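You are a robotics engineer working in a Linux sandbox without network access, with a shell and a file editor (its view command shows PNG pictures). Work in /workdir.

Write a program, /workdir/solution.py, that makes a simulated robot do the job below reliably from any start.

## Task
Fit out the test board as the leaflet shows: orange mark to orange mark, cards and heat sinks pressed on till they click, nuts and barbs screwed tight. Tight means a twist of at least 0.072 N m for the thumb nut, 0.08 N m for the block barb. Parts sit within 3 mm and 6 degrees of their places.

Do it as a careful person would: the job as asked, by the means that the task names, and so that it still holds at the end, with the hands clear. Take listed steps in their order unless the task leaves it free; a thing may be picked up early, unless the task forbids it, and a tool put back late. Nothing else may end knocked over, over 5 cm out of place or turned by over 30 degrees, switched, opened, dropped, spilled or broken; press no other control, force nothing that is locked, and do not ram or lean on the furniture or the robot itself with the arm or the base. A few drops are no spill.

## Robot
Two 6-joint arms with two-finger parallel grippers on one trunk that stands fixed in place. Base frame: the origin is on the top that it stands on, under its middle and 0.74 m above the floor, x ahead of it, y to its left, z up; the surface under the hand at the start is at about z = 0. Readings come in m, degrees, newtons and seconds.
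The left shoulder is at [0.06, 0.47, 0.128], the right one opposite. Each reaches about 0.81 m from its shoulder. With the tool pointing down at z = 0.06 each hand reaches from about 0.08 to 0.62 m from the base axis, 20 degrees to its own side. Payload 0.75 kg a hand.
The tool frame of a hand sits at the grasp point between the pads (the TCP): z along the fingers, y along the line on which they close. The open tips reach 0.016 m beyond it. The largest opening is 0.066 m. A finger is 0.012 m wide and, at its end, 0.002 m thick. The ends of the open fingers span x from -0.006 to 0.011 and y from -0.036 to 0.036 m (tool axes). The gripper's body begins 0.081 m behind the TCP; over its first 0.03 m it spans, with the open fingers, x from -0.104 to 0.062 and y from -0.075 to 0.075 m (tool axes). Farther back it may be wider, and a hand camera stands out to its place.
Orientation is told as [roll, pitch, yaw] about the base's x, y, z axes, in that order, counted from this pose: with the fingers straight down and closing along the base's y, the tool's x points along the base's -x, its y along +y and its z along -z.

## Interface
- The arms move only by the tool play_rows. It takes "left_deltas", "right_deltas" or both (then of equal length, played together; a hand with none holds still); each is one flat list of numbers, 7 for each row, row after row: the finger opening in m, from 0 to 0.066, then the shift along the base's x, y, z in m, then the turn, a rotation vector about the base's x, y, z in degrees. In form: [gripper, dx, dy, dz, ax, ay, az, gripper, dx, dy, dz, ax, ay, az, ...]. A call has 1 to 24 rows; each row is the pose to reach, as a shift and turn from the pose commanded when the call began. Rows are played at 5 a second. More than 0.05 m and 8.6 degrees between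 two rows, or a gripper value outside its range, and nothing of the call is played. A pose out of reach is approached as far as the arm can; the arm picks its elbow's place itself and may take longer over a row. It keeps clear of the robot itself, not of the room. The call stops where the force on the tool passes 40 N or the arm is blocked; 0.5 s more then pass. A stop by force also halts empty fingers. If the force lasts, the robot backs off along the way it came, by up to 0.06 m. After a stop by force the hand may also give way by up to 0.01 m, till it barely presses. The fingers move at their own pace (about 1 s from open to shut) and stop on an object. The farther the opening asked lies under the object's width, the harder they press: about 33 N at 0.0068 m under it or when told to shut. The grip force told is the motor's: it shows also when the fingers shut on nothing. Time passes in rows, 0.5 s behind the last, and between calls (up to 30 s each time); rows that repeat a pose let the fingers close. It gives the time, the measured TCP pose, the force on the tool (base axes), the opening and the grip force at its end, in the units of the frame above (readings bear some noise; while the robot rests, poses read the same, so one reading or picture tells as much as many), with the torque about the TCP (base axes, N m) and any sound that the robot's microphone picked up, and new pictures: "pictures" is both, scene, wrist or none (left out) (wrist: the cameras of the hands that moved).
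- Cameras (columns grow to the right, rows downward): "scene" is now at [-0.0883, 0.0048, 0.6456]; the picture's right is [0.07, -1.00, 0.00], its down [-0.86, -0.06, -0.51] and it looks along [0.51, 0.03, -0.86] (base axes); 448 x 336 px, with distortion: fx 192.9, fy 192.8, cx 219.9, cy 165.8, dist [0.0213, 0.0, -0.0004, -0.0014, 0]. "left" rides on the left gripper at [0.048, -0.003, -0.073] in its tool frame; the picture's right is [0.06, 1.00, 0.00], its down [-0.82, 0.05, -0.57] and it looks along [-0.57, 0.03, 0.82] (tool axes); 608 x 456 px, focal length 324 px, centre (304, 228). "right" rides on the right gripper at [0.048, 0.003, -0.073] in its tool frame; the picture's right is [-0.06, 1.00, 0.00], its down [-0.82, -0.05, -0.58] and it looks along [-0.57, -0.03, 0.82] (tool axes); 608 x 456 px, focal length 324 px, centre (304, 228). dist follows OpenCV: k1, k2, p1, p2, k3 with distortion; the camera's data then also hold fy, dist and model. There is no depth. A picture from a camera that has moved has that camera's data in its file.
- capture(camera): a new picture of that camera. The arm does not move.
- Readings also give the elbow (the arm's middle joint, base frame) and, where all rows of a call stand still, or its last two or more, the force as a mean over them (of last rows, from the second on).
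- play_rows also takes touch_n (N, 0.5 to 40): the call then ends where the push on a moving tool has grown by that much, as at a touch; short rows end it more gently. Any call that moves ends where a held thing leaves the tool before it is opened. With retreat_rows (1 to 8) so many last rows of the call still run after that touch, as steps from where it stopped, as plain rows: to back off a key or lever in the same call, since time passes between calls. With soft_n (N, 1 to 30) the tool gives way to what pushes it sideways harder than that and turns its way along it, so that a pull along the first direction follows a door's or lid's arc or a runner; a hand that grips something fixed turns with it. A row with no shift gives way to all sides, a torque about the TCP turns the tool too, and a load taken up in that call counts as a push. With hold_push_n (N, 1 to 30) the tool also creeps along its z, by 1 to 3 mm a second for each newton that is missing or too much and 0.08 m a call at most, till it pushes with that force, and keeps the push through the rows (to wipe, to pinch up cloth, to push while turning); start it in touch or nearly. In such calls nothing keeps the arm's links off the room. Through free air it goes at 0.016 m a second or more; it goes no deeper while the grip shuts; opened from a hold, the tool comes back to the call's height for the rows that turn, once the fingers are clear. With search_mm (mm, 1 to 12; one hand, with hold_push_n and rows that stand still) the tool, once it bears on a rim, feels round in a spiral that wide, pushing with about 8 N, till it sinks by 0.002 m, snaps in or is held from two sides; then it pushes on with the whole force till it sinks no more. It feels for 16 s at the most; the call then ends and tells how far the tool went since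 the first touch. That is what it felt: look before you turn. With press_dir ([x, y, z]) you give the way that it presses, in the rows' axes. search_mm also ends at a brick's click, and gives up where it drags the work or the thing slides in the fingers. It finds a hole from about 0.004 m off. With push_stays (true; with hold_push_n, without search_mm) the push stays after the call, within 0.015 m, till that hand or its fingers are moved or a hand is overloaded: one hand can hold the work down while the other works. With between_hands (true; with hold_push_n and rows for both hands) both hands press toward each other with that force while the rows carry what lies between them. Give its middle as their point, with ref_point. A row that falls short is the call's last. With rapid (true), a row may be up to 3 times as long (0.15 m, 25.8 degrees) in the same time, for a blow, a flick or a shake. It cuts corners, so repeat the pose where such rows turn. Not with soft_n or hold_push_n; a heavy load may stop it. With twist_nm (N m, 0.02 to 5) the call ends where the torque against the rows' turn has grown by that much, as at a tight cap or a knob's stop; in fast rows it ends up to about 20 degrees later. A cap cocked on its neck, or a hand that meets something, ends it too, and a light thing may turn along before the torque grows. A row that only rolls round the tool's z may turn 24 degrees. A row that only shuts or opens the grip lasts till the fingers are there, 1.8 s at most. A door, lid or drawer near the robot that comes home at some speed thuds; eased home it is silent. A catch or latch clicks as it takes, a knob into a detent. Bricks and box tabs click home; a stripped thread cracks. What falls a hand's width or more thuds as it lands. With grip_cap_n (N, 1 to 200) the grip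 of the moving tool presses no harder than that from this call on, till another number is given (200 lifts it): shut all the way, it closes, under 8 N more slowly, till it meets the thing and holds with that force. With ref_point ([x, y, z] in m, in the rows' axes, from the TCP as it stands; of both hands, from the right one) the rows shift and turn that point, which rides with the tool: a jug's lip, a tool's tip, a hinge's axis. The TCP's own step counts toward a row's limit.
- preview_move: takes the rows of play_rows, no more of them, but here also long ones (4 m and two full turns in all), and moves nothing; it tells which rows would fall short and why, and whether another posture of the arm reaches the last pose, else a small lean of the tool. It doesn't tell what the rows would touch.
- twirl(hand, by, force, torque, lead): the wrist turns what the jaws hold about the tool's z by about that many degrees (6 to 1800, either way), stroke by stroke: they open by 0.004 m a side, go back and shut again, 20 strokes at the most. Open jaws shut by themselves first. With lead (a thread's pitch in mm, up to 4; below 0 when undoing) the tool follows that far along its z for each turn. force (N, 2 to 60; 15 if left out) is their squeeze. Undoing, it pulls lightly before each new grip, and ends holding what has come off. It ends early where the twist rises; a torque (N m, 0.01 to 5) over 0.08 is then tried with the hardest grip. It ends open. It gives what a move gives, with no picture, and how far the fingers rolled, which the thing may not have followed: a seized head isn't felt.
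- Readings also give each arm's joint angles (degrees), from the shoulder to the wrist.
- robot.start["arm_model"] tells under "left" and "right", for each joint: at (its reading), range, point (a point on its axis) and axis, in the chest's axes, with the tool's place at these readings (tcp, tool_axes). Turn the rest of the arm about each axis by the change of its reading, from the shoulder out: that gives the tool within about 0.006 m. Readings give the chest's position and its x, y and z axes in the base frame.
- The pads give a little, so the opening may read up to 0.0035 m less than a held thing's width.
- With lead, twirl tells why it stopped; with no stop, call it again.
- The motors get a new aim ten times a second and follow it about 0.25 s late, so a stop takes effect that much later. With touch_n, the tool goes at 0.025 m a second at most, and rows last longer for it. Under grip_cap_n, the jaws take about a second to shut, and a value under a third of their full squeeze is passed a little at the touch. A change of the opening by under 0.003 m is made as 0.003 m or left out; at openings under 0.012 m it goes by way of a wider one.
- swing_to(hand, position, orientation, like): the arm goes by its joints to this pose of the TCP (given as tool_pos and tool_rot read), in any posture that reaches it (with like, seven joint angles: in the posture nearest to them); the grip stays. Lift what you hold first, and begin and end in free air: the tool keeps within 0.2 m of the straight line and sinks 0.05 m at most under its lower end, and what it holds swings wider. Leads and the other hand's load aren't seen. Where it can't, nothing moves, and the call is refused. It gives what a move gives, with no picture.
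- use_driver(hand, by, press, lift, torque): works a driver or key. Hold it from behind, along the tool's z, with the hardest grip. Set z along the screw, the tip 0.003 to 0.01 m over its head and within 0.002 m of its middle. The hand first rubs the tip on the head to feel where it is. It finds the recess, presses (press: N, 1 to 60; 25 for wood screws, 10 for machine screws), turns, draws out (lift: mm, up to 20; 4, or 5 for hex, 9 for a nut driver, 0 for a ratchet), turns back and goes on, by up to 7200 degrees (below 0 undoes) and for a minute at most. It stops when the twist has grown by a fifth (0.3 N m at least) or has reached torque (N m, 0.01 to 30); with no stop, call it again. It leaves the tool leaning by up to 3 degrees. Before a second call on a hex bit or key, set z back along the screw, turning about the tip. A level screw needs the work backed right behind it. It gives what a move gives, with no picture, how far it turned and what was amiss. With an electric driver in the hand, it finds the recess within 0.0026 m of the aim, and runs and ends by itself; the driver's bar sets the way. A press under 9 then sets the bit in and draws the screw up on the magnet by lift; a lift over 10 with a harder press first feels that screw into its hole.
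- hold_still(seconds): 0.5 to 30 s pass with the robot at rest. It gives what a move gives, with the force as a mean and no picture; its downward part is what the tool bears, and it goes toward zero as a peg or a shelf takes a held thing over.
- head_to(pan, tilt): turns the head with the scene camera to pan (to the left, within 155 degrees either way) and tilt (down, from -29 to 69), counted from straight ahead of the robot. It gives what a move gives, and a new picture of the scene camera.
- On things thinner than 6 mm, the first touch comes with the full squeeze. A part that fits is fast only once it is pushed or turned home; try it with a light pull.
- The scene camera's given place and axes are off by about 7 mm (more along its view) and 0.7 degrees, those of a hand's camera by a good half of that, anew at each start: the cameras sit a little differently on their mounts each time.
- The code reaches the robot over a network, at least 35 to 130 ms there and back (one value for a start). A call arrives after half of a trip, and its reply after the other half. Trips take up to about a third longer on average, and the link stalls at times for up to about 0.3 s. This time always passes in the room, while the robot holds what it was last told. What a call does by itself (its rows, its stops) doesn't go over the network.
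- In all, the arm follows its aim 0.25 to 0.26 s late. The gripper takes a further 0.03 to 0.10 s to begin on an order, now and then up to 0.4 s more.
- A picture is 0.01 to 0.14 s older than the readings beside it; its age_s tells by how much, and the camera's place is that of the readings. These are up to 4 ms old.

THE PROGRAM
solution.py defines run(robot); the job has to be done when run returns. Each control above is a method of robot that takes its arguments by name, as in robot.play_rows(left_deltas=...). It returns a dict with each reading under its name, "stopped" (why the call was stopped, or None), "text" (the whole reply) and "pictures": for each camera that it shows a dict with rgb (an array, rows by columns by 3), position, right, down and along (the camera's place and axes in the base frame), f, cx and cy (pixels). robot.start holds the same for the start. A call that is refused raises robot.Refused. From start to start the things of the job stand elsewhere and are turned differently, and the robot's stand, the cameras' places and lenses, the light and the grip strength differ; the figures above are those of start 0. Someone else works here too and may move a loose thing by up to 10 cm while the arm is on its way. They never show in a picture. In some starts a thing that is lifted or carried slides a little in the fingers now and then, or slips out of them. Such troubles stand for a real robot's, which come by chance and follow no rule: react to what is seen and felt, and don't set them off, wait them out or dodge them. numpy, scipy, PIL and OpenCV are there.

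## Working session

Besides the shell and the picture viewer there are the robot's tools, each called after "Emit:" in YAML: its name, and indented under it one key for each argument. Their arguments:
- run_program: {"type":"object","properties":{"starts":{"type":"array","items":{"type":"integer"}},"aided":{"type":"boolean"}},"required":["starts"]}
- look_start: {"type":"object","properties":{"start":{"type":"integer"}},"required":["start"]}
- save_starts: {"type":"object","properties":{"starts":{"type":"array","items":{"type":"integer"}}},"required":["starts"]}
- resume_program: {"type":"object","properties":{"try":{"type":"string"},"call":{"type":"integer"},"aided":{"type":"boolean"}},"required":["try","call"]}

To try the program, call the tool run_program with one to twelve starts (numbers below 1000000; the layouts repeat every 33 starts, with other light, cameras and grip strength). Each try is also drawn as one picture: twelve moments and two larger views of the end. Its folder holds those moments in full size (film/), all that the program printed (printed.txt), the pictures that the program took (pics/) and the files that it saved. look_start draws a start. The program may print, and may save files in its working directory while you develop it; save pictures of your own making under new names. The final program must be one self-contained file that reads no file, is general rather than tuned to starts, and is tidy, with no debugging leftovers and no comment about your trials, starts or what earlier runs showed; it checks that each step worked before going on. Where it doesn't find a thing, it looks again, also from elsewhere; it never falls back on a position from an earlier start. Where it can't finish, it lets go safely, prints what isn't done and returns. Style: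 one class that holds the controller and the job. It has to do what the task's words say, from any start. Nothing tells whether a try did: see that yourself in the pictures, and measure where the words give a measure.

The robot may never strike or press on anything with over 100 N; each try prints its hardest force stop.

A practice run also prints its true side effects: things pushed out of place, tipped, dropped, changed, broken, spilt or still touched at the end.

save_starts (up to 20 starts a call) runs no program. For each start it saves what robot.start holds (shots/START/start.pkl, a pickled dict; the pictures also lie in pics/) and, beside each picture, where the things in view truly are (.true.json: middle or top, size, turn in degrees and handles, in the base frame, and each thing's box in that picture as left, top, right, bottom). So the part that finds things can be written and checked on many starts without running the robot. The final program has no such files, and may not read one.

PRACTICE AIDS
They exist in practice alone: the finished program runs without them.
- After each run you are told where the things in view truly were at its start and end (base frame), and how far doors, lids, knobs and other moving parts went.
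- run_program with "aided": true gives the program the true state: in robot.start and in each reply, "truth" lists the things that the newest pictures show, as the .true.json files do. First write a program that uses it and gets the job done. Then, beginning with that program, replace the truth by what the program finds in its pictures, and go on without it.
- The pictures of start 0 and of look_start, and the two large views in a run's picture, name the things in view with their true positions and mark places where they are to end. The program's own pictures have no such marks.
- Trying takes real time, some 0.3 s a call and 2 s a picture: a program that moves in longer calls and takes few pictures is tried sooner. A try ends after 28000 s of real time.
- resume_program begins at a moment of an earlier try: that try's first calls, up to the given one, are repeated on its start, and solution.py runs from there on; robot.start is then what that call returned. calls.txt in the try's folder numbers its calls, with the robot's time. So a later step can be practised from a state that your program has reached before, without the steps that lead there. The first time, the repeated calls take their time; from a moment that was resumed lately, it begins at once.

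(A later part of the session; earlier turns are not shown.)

```bash
cd /workdir; cat src/60_robot.py
```

```text
# ------------------------------------------------------------------------------------ the job

STAND_OFF, LIFT, STROKE = 35.0, 40.0, 150 * DEG
PLAY = (5.0, 11.0)  # By how much the fingers open beyond a part's width: where it is tight, and elsewhere.
STOP_COST = 3.0


class Setback(Exception):
    """A step did not work out; the text says how."""


class Job:
    """The controller of both arms and the job that they do."""

    def __init__(self, robot):
        self.robot, self.reply = robot, robot.start
        self.random = np.random.default_rng(0)
        self.arms = [Record(name=name, shoulder=frame(place), errors=np.zeros(23), doubt=np.diag(ARM_SPREAD ** 2),
                            sightings=[], bias=np.zeros(6), opening=66.0, load=None, stray=np.zeros(6))
                     for name, place in SHOULDERS.items()]
        self.base, self.parts, self.leaflet = np.eye(4), [], None
        self.fixed, self.maps, self.blanks = None, {}, []
        self.missed_at, self.clicked = np.zeros(3), False
        self.read(robot.start)

    # -------------------------------------------------------------------------- readings and rows

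    def call(self, control, **arguments):
        self.reply = getattr(self.robot, control)(**arguments)
        self.read(self.reply)
        self.clicked |= 'snap' in self.reply['text'] or 'click' in self.reply['text']
        return self.reply

    def read(self, reply):
        for arm in self.arms:
            if f'{arm.name}_tool_pos' in reply:
                axes = Rotation.from_euler('xyz', reply[f'{arm.name}_tool_rot'], degrees=True).as_matrix()
                place = 1000 * np.array(reply[f'{arm.name}_tool_pos']) - SHOULDERS[arm.name]
                arm.q = inverse(frame(place, axes) @ DOWN)
                arm.width = 1000 * reply[f'{arm.name}_grip_width']
                arm.squeeze = reply[f'{arm.name}_gripper_force']
                arm.force = np.array(reply[f'{arm.name}_force'])
                arm.torque = np.array(reply[f'{arm.name}_ft_torque'])
                arm.angles = list(reply[f'{arm.name}_joint angles'])

    def tool(self, arm):
        """Where the tool is, by the arm's model and by what the last picture from near here made of it."""
        return nudged(true_tool(arm, arm.q), arm.stray)

    def play(self, arm, rows, opening=None, touches=False, **options):
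        """Plays rows of joint readings to reach. Tells whether the call ran to its end.

        A joint that is to move is led by the dead band of its friction. One that is to stay is aimed at the middle
        of that band, where its motor's jitter does not stir it.
        touches: the tool may be held up short of the last row, and then goes on bearing on what it has met."""
        arm.opening = arm.opening if opening is None else float(np.clip(opening, 0, 66))
        start, anchor, idle, aims = arm.q, arm.q, np.full(6, 2), []
        lead = arm.aim - start - dead_band(start)[0] - arm.bias
        for q in rows:
            middle, half = dead_band(q)
            moving = np.abs(q - anchor) > 0.02 * DEG
            idle = np.where(moving, 0, idle + 1)
            lead = np.where(moving, np.sign(q - anchor) * half, lead * (touches | (idle < 2)))
            anchor = np.where(moving, q, anchor)
            aims.append(q + middle + arm.bias + lead)
        steps = gap(forward(np.array(aims)), forward(arm.aim))
        deltas = np.c_[np.full(len(aims), arm.opening / 1000), steps[:, :3] / 1000, steps[:, 3:] / DEG]
        reply = self.call('play_rows', **{f'{arm.name}_deltas': deltas.ravel().tolist()}, pictures='none', **options)
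        short = bool(reply['stopped']) or 'out of reach' in reply['text']
        arm.aim, arm.adrift = arm.q if short else aims[-1], arm.adrift or short
        if not (short or touches):
            arm.bias += 0.2 * (anchor != start) * np.clip(rows[-1] - arm.q, -0.5 * DEG, 0.5 * DEG)
        return not short

    def anchor(self, arm):
        """Commands the arm's present pose outright, so that the rows' origin is known exactly."""
        arm.aim, arm.adrift = arm.q + dead_band(arm.q)[0], False
        tool = frame(SHOULDERS[arm.name]) @ forward(arm.aim) @ DOWN
        self.call('swing_to', hand=arm.name, position=(tool[:3, 3] / 1000).tolist(), like=arm.angles,
                  orientation=Rotation.from_matrix(tool[:3, :3]).as_euler('xyz', degrees=True).tolist())

    def follow(self, arm, way, speed=60.0, opening=None, rest=0, **options):
        """Moves along a way of joint readings at up to speed mm a row, easing off at its end."""
        way = np.vstack([arm.q, way])
        tools = forward(way)
        steps = gap(tools[1:], tools[:-1])
        cost = np.maximum(length(steps[:, :3]) / speed, length(steps[:, 3:]) / (min(speed / 3.5, 19) * DEG))
        clock = np.r_[0, np.cumsum(cost + 1e-9)]
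        times = np.linspace(0, clock[-1], int(np.ceil(clock[-1] + 0.3)) + 1)[1:]
        if clock[-1] * speed > 40:
            times = np.r_[times[:-1] * (1 - 0.2 / len(times)), clock[-1] - 0.2 * times[0], clock[-1]]
        rows = np.stack([np.interp(np.r_[times, [clock[-1]] * rest], clock, joint) for joint in way.T], -1)
        if speed > 20:
            options['rapid'] = True
        return all(self.play(arm, part, opening, **options) for part in np.array_split(rows, -(-len(rows) // 24)))

    def straight_way(self, arm, start, goal):
        step = gap(goal, start)
        count = int(max(length(step[:3]) / 6, length(step[3:]) / (4 * DEG))) + 2
        return joints_for(arm, nudged(start, np.linspace(0, 1, count)[1:, None] * step - arm.stray))

    def arc_way(self, start, goal):
        a, b = to_cylinder(start), to_cylinder(goal)
        count = int(np.max(np.abs(b - a) / (1.5 * DEG, 12, 12, 4 * DEG, 4 * DEG, 6 * DEG))) + 2
        return from_cylinder(np.linspace(a, b, count)[1:])

    def slide(self, arm, *goals, speed=20.0, **options):
        """Takes the tool straight to each of the goals in turn."""
        way = [self.straight_way(arm, start, goal) for start, goal in zip((self.tool(arm), *goals), goals)]
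        if not self.follow(arm, np.vstack(way), speed, **options) and self.reply['stopped']:
            raise Setback(self.reply['stopped'])

    def settle(self, arm, goal, point, leeway, tries=12):
        """Brings a point that rides on the tool (a frame in its axes) to where it is with the tool at the goal.

        leeway: how far it may stay off, along and about the three axes. Each try stirs as few joints as it can."""
        for _ in range(tries):
            place = self.tool(arm) @ point
            miss = gap(goal @ point, place) / leeway
            if length(miss) < 1:
                return True
            base = shoulder_frame(arm)
            slopes = np.kron(np.eye(2), base[:3, :3]) @ jacobian(
                arm.q + joint_errors(arm, arm.q), (invert(base) @ place)[:3, 3]) / leeway[:, None]
            choices = slopes * grid(*[(0, 1)] * 6)[1:, None]
            steps = np.linalg.pinv(choices) @ miss
            left = ((miss - steps @ slopes.T) ** 2).sum(1) + 0.4 * ((choices * JITTER) ** 2).sum((1, 2))
            self.play(arm, [arm.q + steps[np.argmin(left)]] * 3)
        return False

    def set_fingers(self, arm, opening, **options):
        return self.play(arm, [arm.q], opening, True, **options)

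    def relax(self, arm):
        """Takes the push off the tool."""
        self.play(arm, [arm.q] * 2)

    # -------------------------------------------------------------------------- room to move

    def furnish(self, floor=0, slack=0):
        """Maps what stands fixed. floor: the height of what may lie unseen; slack: the doubt in the arms' places."""
        self.fixed, self.maps = np.zeros(MAP_SHAPE, np.int16), {}
        for model, T in self.furniture():
            heap(self.fixed, model, T)
        self.fixed = cv2.dilate(np.maximum(self.fixed, 10 * floor), np.ones((2 * slack + 1,) * 2, np.uint8)) + 10 * slack

    def furniture(self):
        return [(BOARD, UPRIGHT), (STORES, UPRIGHT), (ROOM, UPRIGHT), (MAST, self.base),
                *[(ARM_FOOT, arm.shoulder) for arm in self.arms],
                (LEAFLET_ROOM, UPRIGHT) if self.leaflet is None else (LEAFLET, self.leaflet)]

    def resting(self, ignored=None):
        return [(part.kind.model, part.pose) for part in self.parts
                if part is not ignored and all(part is not arm.load for arm in self.arms)]

    def heights(self, ignored=None):
        """The height maps, one for each margin, of all that stands fixed and of the parts at rest."""
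        bodies = self.resting(ignored)
        key = b''.join(T.tobytes() for _, T in bodies)
        if key not in self.maps:
            heights = self.fixed.copy()
            for model, T in bodies:
                heap(heights, model, T)
            self.maps = dict([*self.maps.items()][-1:] + [(key, with_margins(heights))])
        return self.maps[key]

    def other(self, arm):
        return self.arms[arm is self.arms[0]]

    def free_arms(self):
        return [arm for arm in self.arms if arm.load is None]

    def bodies(self, arm, q=None, opening=None):
        upper, fore, tool = true_links(arm, arm.q if q is None else q)
        return hand_bodies(tool, arm.width if opening is None else opening) + [(FORE, fore), (UPPER, upper)]

    def is_free(self, arm, q, level=0, opening=None, ignored=None, alone=False):
        """Whether the arm is in range and clear at each row of q, by the margin of that level at least.

        From level 1 on, what the hand holds counts too. alone: as if the other arm were not there."""
        free = within_range(arm, q)
        points, least = hand_points(arm.width if opening is None else opening)
        if arm.load is not None and arm.load is not ignored:
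            held = carry(arm.grip, arm.load.kind.outline)
            points, least = np.vstack([points, held]), np.r_[least, np.full(len(held), -1)]
        maps, count, other = self.heights(ignored), len(points), self.other(arm)
        neighbours = self.bodies(other)
        if other.load is not None and other.load is not ignored:
            neighbours.append((other.load.kind.model, self.tool(other) @ other.grip))
        for rows in np.array_split(np.flatnonzero(free), free.sum() // 600 + 1) if free.any() else ():
            upper, fore, tool = np.float32(true_links(arm, q[rows]))
            wanted = np.broadcast_to(level, len(q))[rows, None]
            places = np.hstack([carry(T, np.float32(own))
                                for T, own in ((tool, points), (fore, FORE_POINTS), (upper, UPPER_POINTS))])
            levels = np.hstack([np.maximum(wanted, least), np.tile(np.clip(wanted, 2, 3), places.shape[1] - count)])
            hit = 10 * places[..., 2] < maps.take(levels * maps[0].size + cell_of(places))
            hit[:, :count] &= (wanted > 0) | (least >= 0)
            hit[:, :count] |= ((places[:, :count, :2] - np.float32(arm.shoulder[:2, 3])) ** 2).sum(-1) < 80 ** 2
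            clear = ~hit.any(1)
            if not alone:
                clear[clear] = ~touching(places[clear], np.take(MARGINS, np.maximum(levels[clear], 2)), neighbours).any(1)
            free[rows] = clear
        return free

    def route(self, arm, goal, tries=120):
        """A clear way of joint readings to the goal, or None. The margins grow with the distance from its ends."""
        ends = np.array([to_cylinder(arm.q), to_cylinder(goal)])
        tools = true_tool(arm, np.array([arm.q, goal]))
        for k in range(tries):
            size = min(k / 40, 1) * self.random.uniform(0.3, 1)
            bends = ends + size * (self.random.normal(size=(2, 6)) * (0.25, 70, 50, 0.2, 0.2, 0.5) + (0, -30, 170, 0, 0, 0))
            bends[:, 3:5] += size * self.random.random() * ((0, np.pi) - ends[:, 3:5])
            bends[:, 1] = np.minimum(bends[:, 1], np.sqrt(np.maximum(600 ** 2 - bends[:, 2] ** 2, 0)))
            stops = [arm.q, *(from_cylinder(bends) if k else []), goal]
            way = np.vstack([self.arc_way(a, b) for a, b in zip(stops, stops[1:])])
            marks = carry(true_tool(arm, way), HAND_MARKS)[:, None] - carry(tools, HAND_MARKS)
            away = length(marks).mean(-1)
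            level = np.minimum(np.digitize(away.min(1), (12, 28, 55, 100)), 4 - 3 * k // tries)
            excused = (away[:, 0] < 8) | ((away[:, 0] < 40) & ~within_range(arm, way) & within_range(arm, way, -3 * DEG))
            if (self.is_free(arm, way, level) | excused).all():
                return way
        return None

    def travel(self, arm, goal, **options):
        """Goes to the joint readings by a clear way; the other arm makes room if it has to."""
        other = self.other(arm)
        if arm.adrift:
            self.anchor(arm)
        if other.load is None and length(true_tool(arm, goal)[:2, 3] - self.tool(other)[:2, 3]) < 380:
            self.park(other)
        way, arm.stray = self.route(arm, goal), np.zeros(6)
        if way is None and other.load is None and self.park(other):
            way = self.route(arm, goal)
        if way is None:
            raise Setback(f'no clear way for the {arm.name} arm')
        if not self.follow(arm, way, 50 if arm.load is None else 36, **options) and self.reply['stopped']:
            raise Setback(self.reply['stopped'])

    def parking(self, arm, outward):
        side = 1 if arm.name == 'left' else -1
        return from_cylinder(np.array([side * outward * DEG, 230, 300, 0, np.pi, 0]))

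    def park(self, arm):
        """Takes the arm out of the other's way. Tells whether it moved."""
        places = np.array([self.parking(arm, outward) for outward in (25, 15, 5, -5)])
        if np.abs(places - arm.q).max(1).min() < 5 * DEG and self.is_free(arm, arm.q[None], 3)[0]:
            return False
        for goal in places[self.is_free(arm, places, 3)]:
            way = self.route(arm, goal)
            if way is not None:
                return self.follow(arm, way, 50)
        return False

    # -------------------------------------------------------------------------- pictures and calibration

    def shoot(self, camera):
        picture = self.call('capture', camera=camera)['pictures'][camera]
        pose = facing(picture['along'], picture['down'], 1000 * np.array(picture['position']))
        return Record(rgb=np.ascontiguousarray(picture['rgb'], np.uint8), pose=pose, f=picture['f'],
                      centre=np.array([picture['cx'], picture['cy']]) - 0.5)

    def look(self, arm):
        """A picture of the hand's camera. Where it shows the board, the arm's model learns from it."""
        view = self.shoot(arm.name)
        view.arm, view.width, view.cover = arm, arm.width, self.bodies(self.other(arm))
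        view.q = inverse(frame(-np.array(SHOULDERS[arm.name])) @ view.pose @ invert(MOUNTS[arm.name]))
        view.pose, slope = camera_model(arm, view.q)
        spread = np.sqrt(np.diag(slope @ arm.doubt @ slope.T))
        slack = float(np.clip(np.ceil(3 * (length(spread[:2]) + 250 * length(spread[3:]))), 7, 60))
        pixels, depth = project(view, np.c_[PADS, np.full(len(PADS), BOARD_TOP)])
        seen = ((pixels > 0) & (pixels < view.rgb.shape[1::-1])).all(1) & (depth > 0) & (depth < 380)
        view.fix, guess = None, view.pose
        for _ in range(0 if seen.sum() < 25 else 1 if slack < 12 else 7):
            view.fix = view.fix or locate_by_pads(view, slack)
            view.pose = nudged(guess, slope @ np.linalg.cholesky(arm.doubt) @ self.random.normal(size=23))
        if view.fix:
            arm.sightings.append((view.q, view.fix[0], np.linalg.inv(view.fix[1] + doubt_of(0.15, 0.03))))
            refit_arm(arm)
        self.place_view(view)
        arm.stray = gap(view.tool, true_tool(arm, view.q))
        return view

    def place_view(self, view):
        """Sets where a picture was taken, by the arm's model and by the pads that it shows."""
        view.pose = camera_model(view.arm, view.q)[0]
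        if view.fix:
            own, model = np.linalg.inv(view.fix[1]), np.linalg.inv(doubt_of(0.3, 0.06))
            view.pose = nudged(view.pose, np.linalg.solve(own + model, own @ gap(view.fix[0], view.pose)))
        view.tool = view.pose @ invert(mount_frame(view.arm))
        view.blockers = hand_bodies(view.tool, view.width)[:2] + self.bodies(view.arm, view.q)[3:] + view.cover
        return view

    def set_base(self, base):
        for arm in self.arms:
            shoulder = base @ frame(SHOULDERS[arm.name])
            if arm.sightings:
                arm.errors[10:13] -= gap(shoulder, arm.shoulder)[:3]
            arm.shoulder = shoulder
        self.base = base

    def find_board(self):
        """Sets the world frame roughly, by the green board in the scene camera's picture."""
        for arm in self.arms:
            self.anchor(arm)
            self.follow(arm, self.arc_way(arm.q, self.parking(arm, 0)), 50)
        for pan in (0, 20, -20):
            self.call('head_to', pan=pan, tilt=58)
            view = self.shoot('scene')
            top = from_above(view, view.rgb, (50, -350), (110, 190), 4, BOARD_TOP)
            green = cv2.morphologyEx(is_green(top).astype(np.uint8), cv2.MORPH_OPEN, np.ones((2, 2)))
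            green = cv2.morphologyEx(green, cv2.MORPH_CLOSE, np.ones((7, 7)))
            share = cv2.blur(green.astype(np.float32), (61, 57), borderType=cv2.BORDER_CONSTANT)
            if share.max() > 0.35:
                middle = np.argwhere(share > 0.97 * share.max()).mean(0) * 4 + (50, -350)
                return self.set_base(frame((32 - middle[0], -middle[1], 0)))
        raise Setback('the board is not in sight')

    def camera_at(self, arm, spots, slant, distances, count, row=110):
        """Joint readings of random views that show the spots above the fingers, from up to that slant."""
        draw = self.random.uniform
        sight = unit(np.c_[draw(-slant, slant, (count, 2)), -np.ones(count)])
        eyes = facing(sight, about(Z, draw(-np.pi, np.pi, count))[:, :3, 1], spots - draw(*distances, (count, 1)) * sight)
        mount = mount_frame(arm)
        return joints_for(arm, eyes @ invert(facing(mount[:3, :3] @ (0, row - 228, 324), Y, mount[:3, 3])))

    def visit(self, arm, q):
        """The picture from there, or None if no way leads there."""
        try:
            self.travel(arm, q, rest=2)
        except Setback:
            return None
        if arm.width < 64:
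            self.set_fingers(arm, 66)
        return self.look(arm)

    def calibrate(self, arm):
        """Looks at the board from the places that tell most about the arm's errors. Gives the pictures."""
        spots = np.c_[self.random.uniform((-30, -80), (80, 80), (2500, 2)), np.full(2500, BOARD_TOP)]
        q = self.camera_at(arm, spots, 0.9, (215, 310), 2500, 120)
        q = q[within_range(arm, q, 4 * DEG) & self.is_free(arm, q, 2)][:150]
        slopes = np.array([camera_model(arm, row)[1] for row in q]) / np.r_[[0.3] * 3, [0.06 * DEG] * 3][:, None]
        views = []
        while len(arm.sightings) < 8:
            if len(views) > 20 or not len(q):
                raise Setback(f'the {arm.name} camera cannot make out the board')
            gain = np.linalg.slogdet(np.eye(6) + slopes @ arm.doubt @ slopes.transpose(0, 2, 1))[1]
            best = np.argmax(gain - 0.5 * np.abs(q - arm.q).max(1))
            views.append(self.visit(arm, q[best]))
            q, slopes = np.delete(q, best, 0), np.delete(slopes, best, 0)
        self.set_base(frame(arm.errors[10:13] * (1, 1, 0)) @ self.base)
        self.park(arm)
        self.find_fingers(arm)
        return [view for view in views if view]

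    def find_fingers(self, arm):
        """Learns where the camera sits on the hand, from the fingers' outlines at three openings."""
        mount, sights = mount_frame(arm), []
        for opening in (20, 42, 66):
            self.follow(arm, [arm.q], opening=opening, rest=3)
            view = self.shoot(arm.name)
            view.pose = mount
            sights += [(build(placed(frame(side * arm.width / 2 * Y), FINGER_LINES[side].pieces)), view, ())
                       for side in (-1, 1)]
        fits = [fit_edges(sights, frame(dz * Z), doubt_of((0.6, 0.6, 3), (0.2, 0.2, 1)), UPRIGHT, (6, 3, 2))
                for dz in (-4, 0, 4)]
        tool, doubt, share = max(fits, key=lambda fit: fit[2])
        lever = np.eye(6)
        lever[:3, 3:] = np.cross(np.eye(3), mount[:3, 3]).T
        if share > 0.25:
            weight = np.linalg.inv(lever @ (doubt + doubt_of(0.25, 0.25)) @ lever.T)
            arm.sightings.append((None, invert(tool) @ mount, weight))
            refit_arm(arm)
        return tool, share

    def shown(self, view, spots, heights):
        """Which spots on the table a picture shows from near enough and past all that stands in the way."""
        rays = view.pose[:3, 3] - spots
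        seen = (length(rays) < 430) & (rays[:, 2] > 0.62 * length(rays)) & (project(view, spots)[1] > 0)
        pixels = np.clip(project(view, spots)[0], 0, np.array(view.open.shape[::-1]) - 1).astype(int)
        seen &= view.open[pixels[:, 1], pixels[:, 0]]
        line = spots[seen] + rays[seen] * np.array([0.03, 0.06, 0.12, 0.2, 0.35, 0.6])[:, None, None]
        seen[seen] = (line[..., 2] > height_at(heights, line)).all(0)
        return seen

    def survey(self, views, region, times):
        """Adds pictures till all of the region has been seen that many times, as far as the arms get to see it."""
        heights, spots = self.ground(), grid(*[np.arange(low, high, 22) for low, high in region.T])
        spots = np.c_[spots, height_at(heights, spots) + 6]
        spots = spots[spots[:, 2] < 36]

        def tally(view):
            view.open = ~outline_mask(view, view.blockers, 10)
            view.open[:10] = view.open[380:] = view.open[:, :10] = view.open[:, -10:] = False
            return self.shown(view, spots, heights)

        counts = sum(map(tally, views), np.zeros(len(spots)))
        for arm in sorted(self.free_arms(), key=lambda arm: not views or views[-1].arm is not arm):
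            q = self.camera_at(arm, self.random.choice(spots, 2500), 0.45, (270, 330), 2500, 100)
            q = q[within_range(arm, q, 2 * DEG) & self.is_free(arm, q, 3, 66, alone=True)][:300]
            mount = mount_frame(arm)
            blank = Record(rgb=np.zeros((456, 608)), f=324.0, centre=np.array([304, 228]), pose=mount,
                           blockers=hand_bodies(UPRIGHT, 66)[:2])
            tally(blank)
            sights = np.array([self.shown(Record(**{**vars(blank), 'pose': pose}), spots, heights)
                               for pose in true_tool(arm, q) @ mount]).reshape(len(q), len(spots))
            own = length(spots - arm.shoulder[:3, 3]) < length(spots - self.other(arm).shoulder[:3, 3]) + 60
            while len(q):
                gains = sights @ (np.maximum(times - counts, 0) ** 2 * own) / times
                best = np.argmax(gains * (1 - 0.08 * np.abs(q - arm.q).max(1)))
                if gains[best] < 0.006 * len(spots) + 1:
                    break
                view, sights[best] = self.visit(arm, q[best]), False
                if view:
                    views.append(view)
                    counts += tally(view)
```

```bash
cd /workdir; cat src/70_find.py src/75_plan.py
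```

```text
    # -------------------------------------------------------------------------- finding the parts

    def find_leaflet(self, views):
        def score(poses, fine):
            return likeness(LEAFLET, poses, views, fine)[0]

        seeds = grid(np.arange(300, 345, 5), np.arange(-80, 105, 5), np.radians([-4, -2, 0, 2, 4]))
        poses = frame(seeds * (1, 1, 0)) @ about(Z, seeds[:, 2])
        poses, values = climb(score, poses[np.argsort(-score(poses, 0))[:8]], (3, 3, 0, 0, 0, DEG), self.random)
        if values[0] > 0.3:
            self.leaflet = poses[0]

    def ground(self, ignored=None):
        """The height map of what a part can lie on."""
        heights = np.zeros(MAP_SHAPE, np.int16)
        for model, T in self.furniture() + self.resting(ignored):
            heap(heights, model, T)
        return heights

    def candidates(self, kind, views, poses, count, known=(), sharp=False):
        """The best fits to the pictures that grow out of the poses and the known ones, best first."""
        def score(poses, fine):
            edges, tints = likeness(kind.model, poses, views, fine or sharp)
            return edges + 0.5 * tints + 0.25 * at_home(kind, poses)

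        poses = poses[poses[:, 2, 3] < 70]
        poses = np.vstack([distinct(kind, poses, score(poses, 0), count), np.reshape(known, (-1, 4, 4))])
        if not len(poses):
            return []
        sway = min(8 / kind.radius, 0.25)
        poses = climb(score, poses, (2.5, 2.5, 1.5, sway / 2, sway / 2, sway), self.random, 4)[0]
        poses = np.vstack([poses[:count], poses[0] @ kind.twins])
        poses, values = climb(score, poses, (1.5, 1.5, 1.5, sway / 2, sway / 2, sway / 2), self.random, 5)
        return [Record(kind=kind, pose=pose, score=value, seat=None, failures=0) for pose, value in zip(poses, values)]

    def missing(self, kind):
        return max(len(kind.seats) - sum(part.kind is kind for part in self.parts), 0)

    def loose_parts(self):
        return [part for part in self.parts if part.seat is None]

    def unexplained(self, views, bare_board=True, ignored=None):
        """Copies of the views with all that is known masked. bare_board: nothing loose is expected on the board."""
        fixtures, others = self.furniture()[:2], self.furniture()[2:]
        bodies = self.resting(ignored) + [(PCB, UPRIGHT)] * bare_board
        return [masked(masked(view, others, rim=8), bodies, fixtures) for view in views]

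    def is_new(self, part):
        """Whether a candidate is neither a known part nor something that has already proved to be none."""
        taken = [T[:3, 3] for _, T in self.resting()] + [place for kind, place in self.blanks if kind is part.kind]
        return not (touching(carry(part.pose, part.kind.outline), -1.5, self.resting()).any()
                    or (length(np.reshape(taken, (-1, 3)) - part.pose[:3, 3]) < 11).any())

    def identify(self, views, region, bare_board):
        """Adds the missing parts that the pictures show in the region. Gives the candidates that need a closer look."""
        ground, views, doubtful = self.ground(), self.unexplained(views, bare_board), []
        for kind in filter(self.missing, LARGE_KINDS):
            poses = dropped(kind, poses_on_edges(kind, views, region), ground, True)
            for part in self.candidates(kind, views, poses, 8 + len(kind.homes), kind.homes):
                if part.score > 0.4 and self.missing(kind) and self.is_new(part):
                    if part.score < 0.68:
                        doubtful.append(part)
                        break
                    self.parts.append(part)
                    views = [masked(view, [(kind.model, part.pose)]) for view in views]
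        if doubtful or not any(map(self.missing, SMALL_KINDS)):
            return doubtful
        views, found = [masked(view, [(RACK, UPRIGHT)] * bare_board) for view in views], []
        for place, strength in list(zip(*knots_in(views, region)))[:10 + 2 * sum(map(self.missing, SMALL_KINDS))]:
            near = [view for view in views if unhidden(view, np.r_[place, 10][None], ())[0]]
            rivals = [part for kind in SMALL_KINDS for part in self.candidates(
                kind, near, dropped(kind, poses_around(kind, place, 0.75 * kind.radius), ground), 3)[:1]]
            if len(rivals) > 1:
                second, best = sorted(rivals, key=lambda part: part.score)[-2:]
                sure = best.score > max(0.68, second.score + 0.06) and strength > 0.68
                found.append((best.score + strength + 0.3 * bool(self.missing(best.kind)), sure, best))
        for _, sure, part in sorted(found, key=lambda entry: -entry[0]):
            if self.is_new(part):
                (self.parts if sure and self.missing(part.kind) else doubtful).append(part)
        return doubtful[:2 * sum(map(self.missing, SMALL_KINDS))]

    def look_closely(self, part, arms, near=None):
        """Two pictures of a part from near by and from different sides, by the first of the arms that gets them."""
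        spot, views, heights = part.pose[:3, 3], [], self.heights(part)[0]
        for arm in arms:
            q = self.camera_at(arm, spot, 0.6, np.array([125, 175]) + part.kind.radius, 900, 150)
            q = q[within_range(arm, q, 2 * DEG) & self.is_free(arm, q, 3, 66, alone=True)]
            rays = (true_tool(arm, q) @ mount_frame(arm))[:, :3, 3] - spot
            line = spot + rays * np.linspace(0.08, 0.9, 30)[:, None, None]
            costs = (np.abs(q - (arm.q if near is None else near)).max(1) + 2 * (1 - unit(rays)[:, 2]) + length(rays) / 100
                     + 0.5 * np.minimum((line[..., 2] < height_at(heights, line)).sum(0), 6))
            for _ in range(min(len(q), 5)):
                best = np.argmin(costs)
                views += filter(None, [self.visit(arm, q[best])])
                if len(views) > 1:
                    return views
                costs += 8 * np.maximum(0.6 - length(unit(rays) - unit(rays[best])), 0)
        return views

    def nearest_arms(self, place):
        return sorted(self.free_arms(), key=lambda arm: length(arm.shoulder[:2, 3] - place[:2]))

    def sights_of(self, part, views):
        """The part in each picture, with all that may hide it."""
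        bodies = [(model, T) for model, T in self.resting(part)
                  if length(T[:3, 3] - part.pose[:3, 3]) < 60 + part.kind.radius + length(model.corners).max()]
        return [(part.kind.model, view, view.blockers + bodies + self.furniture()[:2]) for view in views]

    def best_fit(self, part, kind, views):
        """The exact pose at which a part of that kind, near the part's noted place, best suits close pictures."""
        place, rest, ground = part.pose[:2, 3], self.unexplained(views, False, part), self.ground(part)
        sights = [(kind.model, *sight[1:]) for sight in self.sights_of(part, views)]

        def fitted(start, doubt, bonus, reaches=(6, 3, 2, 2)):
            pose, _, share = fit_edges(sights, start, doubt, reaches=reaches)
            edges, tints = likeness(kind.model, pose[None], rest, 1)
            return Record(kind=kind, seen=pose, share=share, doubt=doubt, bonus=bonus, edges=edges[0], tints=tints[0],
                          value=share + 0.5 * edges[0] + 0.25 * (tints[0] + at_home(kind, pose[None])[0]) + bonus)

        poses = poses_on_edges(kind, rest, place + [[-24], [24]], 6000) if kind.folds else poses_around(kind, place, 18)
        homes = kind.homes[length(kind.homes[:, :2, 3] - place) < 15]
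        found = self.candidates(kind, rest, dropped(kind, poses, ground, kind.folds > 0), 8, [part.pose, *homes], not kind.folds)
        fits = []
        for option in [option for option in found if option.score > found[0].score - 0.15]:
            free, straight = levelled(kind, option.pose)
            fits.append(fitted(dropped(kind, straight[None], ground)[0], doubt_of((2, 2, 0.5), (0.5, 0.5, 5)), 0.04))
            if np.ptp(height_at(ground, carry(free, grid(*np.linspace(-1.1, 1.1, 25) * kind.half[:, None])))) > 2:
                fits.append(fitted(free, doubt_of(2, 200 / kind.radius), 0))
        best = max(fits, key=lambda fit: fit.value, default=None)
        if best is None:
            return Record(value=0, share=0)
        across = best.seen[:3, np.argsort(np.abs(best.seen[2, :3]))[:2]].T
        fits += [fitted(frame(step * way) @ best.seen, best.doubt, best.bonus, (2, 2, 2))
                 for way in across for step in (-4, -2.7, -1.5, 1.5, 2.7, 4) if kind.folds]
        best = max(fits, key=lambda fit: fit.value)
        best.pose = dropped(kind, best.seen[None], ground)[0]
        if abs(best.pose[2, 3] - best.seen[2, 3]) > 2 or not best.bonus:
            best.pose = best.seen
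        return best

    def locate(self, part, views):
        """Notes a part's exact pose, and for a small one its kind, from close pictures. Tells whether it is there."""
        fits = [self.best_fit(part, kind, views) for kind in rivals_of(part.kind)]
        best = max(fits, key=lambda fit: fit.value)
        part.fits = fits
        if best.share < 0.25 or best.value < 0.7:
            return False
        part.kind, part.pose, part.seen, part.share = best.kind, best.pose, best.seen, best.share
        return True

    def examine(self, part, arms, near=None):
        """Takes new pictures of a part and locates it in them. Tells whether it is still there."""
        return self.locate(part, self.look_closely(part, arms, near))

    def take_stock(self, views, region, bare_board):
        """Looks over the region, and closer where in doubt, till no part is missing or no candidate is left."""
        for attempt in range(6):
            self.furnish(75 if self.missing(LARGE_KINDS[0]) else 32)
            if attempt == 0:
                self.survey(views, region, 2)
            doubtful = self.identify(views, region, bare_board)
            self.furnish(75 if self.missing(LARGE_KINDS[0]) else 32)
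            for part in doubtful:
                place, rivals = part.pose[:3, 3], rivals_of(part.kind)
                if any(map(self.missing, rivals)) and self.is_new(part):
                    real = self.examine(part, self.nearest_arms(place)) and self.is_new(part)
                    self.note('doubtful', part, real)
                    self.parts += [part] * real
                    self.blanks += [(kind, place) for kind in rivals if not real]
            if not (doubtful and any(map(self.missing, KINDS))):
                break
        self.furnish()

    def search(self, kind):
        """Looks for a missing part: around the place where one was last missed, then all over the table."""
        around = np.clip(self.missed_at[:2] + [[-135], [135]], *TABLE)
        for attempt, (region, bare_board) in enumerate(((around, False), (TABLE, True), (TABLE, False))):
            self.blanks *= attempt < 2
            for arm in self.arms:
                self.park(arm)
            self.take_stock([], region, bare_board)
            if not self.missing(kind):
                return
        raise Setback(f'a {kind.name} is not to be found')

    # -------------------------------------------------------------------------- choosing grasps

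    def reach_costs(self, arm, tools, widths, part, rise):
        """What it costs to have the hand at each of the tool frames around the part; infinite where it can't.

        The hand must also get to stand back from there, and to rise by that much."""
        shape, tools = tools.shape[:-2], tools.reshape(-1, 4, 4)
        widths, q = np.broadcast_to(widths, shape).ravel(), joints_for(arm, tools)
        rows = np.flatnonzero(within_range(arm, q, 2 * DEG) & (carry(tools, PALM.corners)[..., 2].min(1) > 5))
        for away in (backed(tools, STAND_OFF), raised(tools, rise)):
            rows = rows[within_range(arm, joints_for(arm, away[rows]), 1.5 * DEG)] if len(rows) else rows
        costs = np.full(len(q), np.inf)
        for width in np.unique(widths[rows]):
            own = rows[widths[rows] == width]
            for play, cost in ((PLAY[0], 0.6), (PLAY[1], 0.0)):
                own = own[self.is_free(arm, q[own], 0, min(width + play, 66), part, alone=True)]
                costs[own] = cost
        slack = np.abs(q[:, None] - JOINT_RANGE[arm.name]).min(1) / np.radians([15, 15, 25, 20, 15, 40])
        return (costs + 0.4 * (np.maximum(1 - slack, 0) ** 2).sum(1)).reshape(shape)

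    def grasp_costs(self, part, poses, rise):
        """The costs of all grasps at each of the part's poses (arms x poses x grasps)."""
        kind = part.kind
        return kind.cost + np.array([self.reach_costs(arm, poses[:, None] @ kind.grasps, kind.width, part, rise)
                                     for arm in self.arms])

    def free_seats(self, kind):
        taken = [part.seat for part in self.parts if part.kind is kind]
        return [seat for seat in range(len(kind.seats)) if seat not in taken]

    def table_places(self, part, count):
        """Poses in which the part can be put down on the bare table, half of them within reach of both arms."""
        kind, heights = part.kind, self.heights(part)[0]
        room = cv2.distanceTransform(np.uint8(heights <= heights.min()), cv2.DIST_L2, 3)
        spots = np.c_[self.random.uniform(*TABLE, (20000, 2)), np.zeros(20000)]
        spots = spots[room.take(cell_of(spots)) > kind.radius + 12]
        shared = np.max([length(spots - arm.shoulder[:3, 3]) for arm in self.arms], 0)
        spots = np.vstack([spots[np.argsort(shared)[:6 * count:12]], spots[length(spots) < 420][:count // 2]])
        rests = kind.rests[self.random.choice(len(kind.rests), len(spots)) * (self.random.random(len(spots)) < 0.4)]
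        poses = frame(spots) @ about(Z, self.random.uniform(0, 2 * np.pi, len(spots))) @ rests
        return raised(poses, -carry(poses, kind.model.corners)[..., 2:].min(1))

    def meeting_places(self, count):
        """Poses in the air between the arms at which one can hand a part to the other."""
        spots = carry(self.base, self.random.uniform((190, -70, 170), (400, 70, 330), (count, 3)))
        return frame(spots, Rotation.from_quat(self.random.normal(size=(count, 4))).as_matrix())

    def hands_agree(self, kind, first, width):
        """Which of a kind's grasps leave room for another hand that holds the part with the first."""
        bodies = hand_bodies(first, width + PLAY[1])
        points = np.array([hand_points(width + PLAY[1])[0] for width in kind.width])
        places = points @ np.swapaxes(kind.grasps[:, :3, :3], 1, 2) + kind.grasps[:, None, :3, 3]
        return ~touching(places, 6 + 6 * (points[..., 2] < -40), bodies).any(1)

    def plan(self, part, thorough, aside=False):
        """What it costs to get the part fitted from each grasp of each arm, and from each stop on the way.

        thorough: with stops at all. aside: the part is to be put down on the table in any case."""
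        kind = part.kind
        seats = (kind.seats[self.free_seats(kind), None] @ spins_of(kind)[:kind.folds or 1]).reshape(-1, 4, 4)
        final = np.where(kind.fits, self.grasp_costs(part, seats, kind.entry + 25).min(1), np.inf)
        plan = Record(held=final, aside=aside, table=np.zeros((0, 4, 4)), air=np.zeros((0, 4, 4)))
        if not (thorough or aside):
            return plan
        plan.table = self.table_places(part, 160)
        on_table = self.grasp_costs(part, plan.table, LIFT)
        if kind.radius > 50:
            plan.air = self.meeting_places(900)
            in_air = self.grasp_costs(part, plan.air, 0)
            clash = np.where([self.hands_agree(kind, *grasp) for grasp in zip(kind.grasps, kind.width)], 0, np.inf)
        for _ in range(3):
            plan.from_table = STOP_COST + (on_table + plan.held[:, None]).min((0, 2))
            held = (on_table + plan.from_table[:, None]).min(1)
            if len(plan.air):
                plan.from_air = STOP_COST + in_air + plan.held[:, None]
                onward = np.array([(plan.from_air[::-1] + row).min(2) for row in clash]).transpose(1, 2, 0)
                held = np.minimum(held, (in_air + onward).min(1))
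            plan.held = np.minimum(final, held)
        if aside:
            plan.from_table, plan.air = np.minimum(plan.from_table, 20), plan.air[:0]
            plan.held = (on_table + plan.from_table[:, None]).min(1)
        return plan

    def choose_grasp(self, part, plan):
        """The cost, the arm and the number of the best grasp of a resting part."""
        costs = self.grasp_costs(part, part.pose[None], LIFT)[:, 0] + plan.held
        costs += self.random.uniform(0, 0.02 + 0.5 * part.failures, costs.shape)
        side, grasp = np.unravel_index(np.argmin(costs), costs.shape)
        return costs[side, grasp], self.arms[side], grasp

    def best_grasp(self, part, aside):
        for thorough in (False, True):
            plan = self.plan(part, thorough, aside)
            cost, arm, grasp = self.choose_grasp(part, plan)
            if cost < STOP_COST or aside:
                break
        return cost, arm, grasp, plan
```

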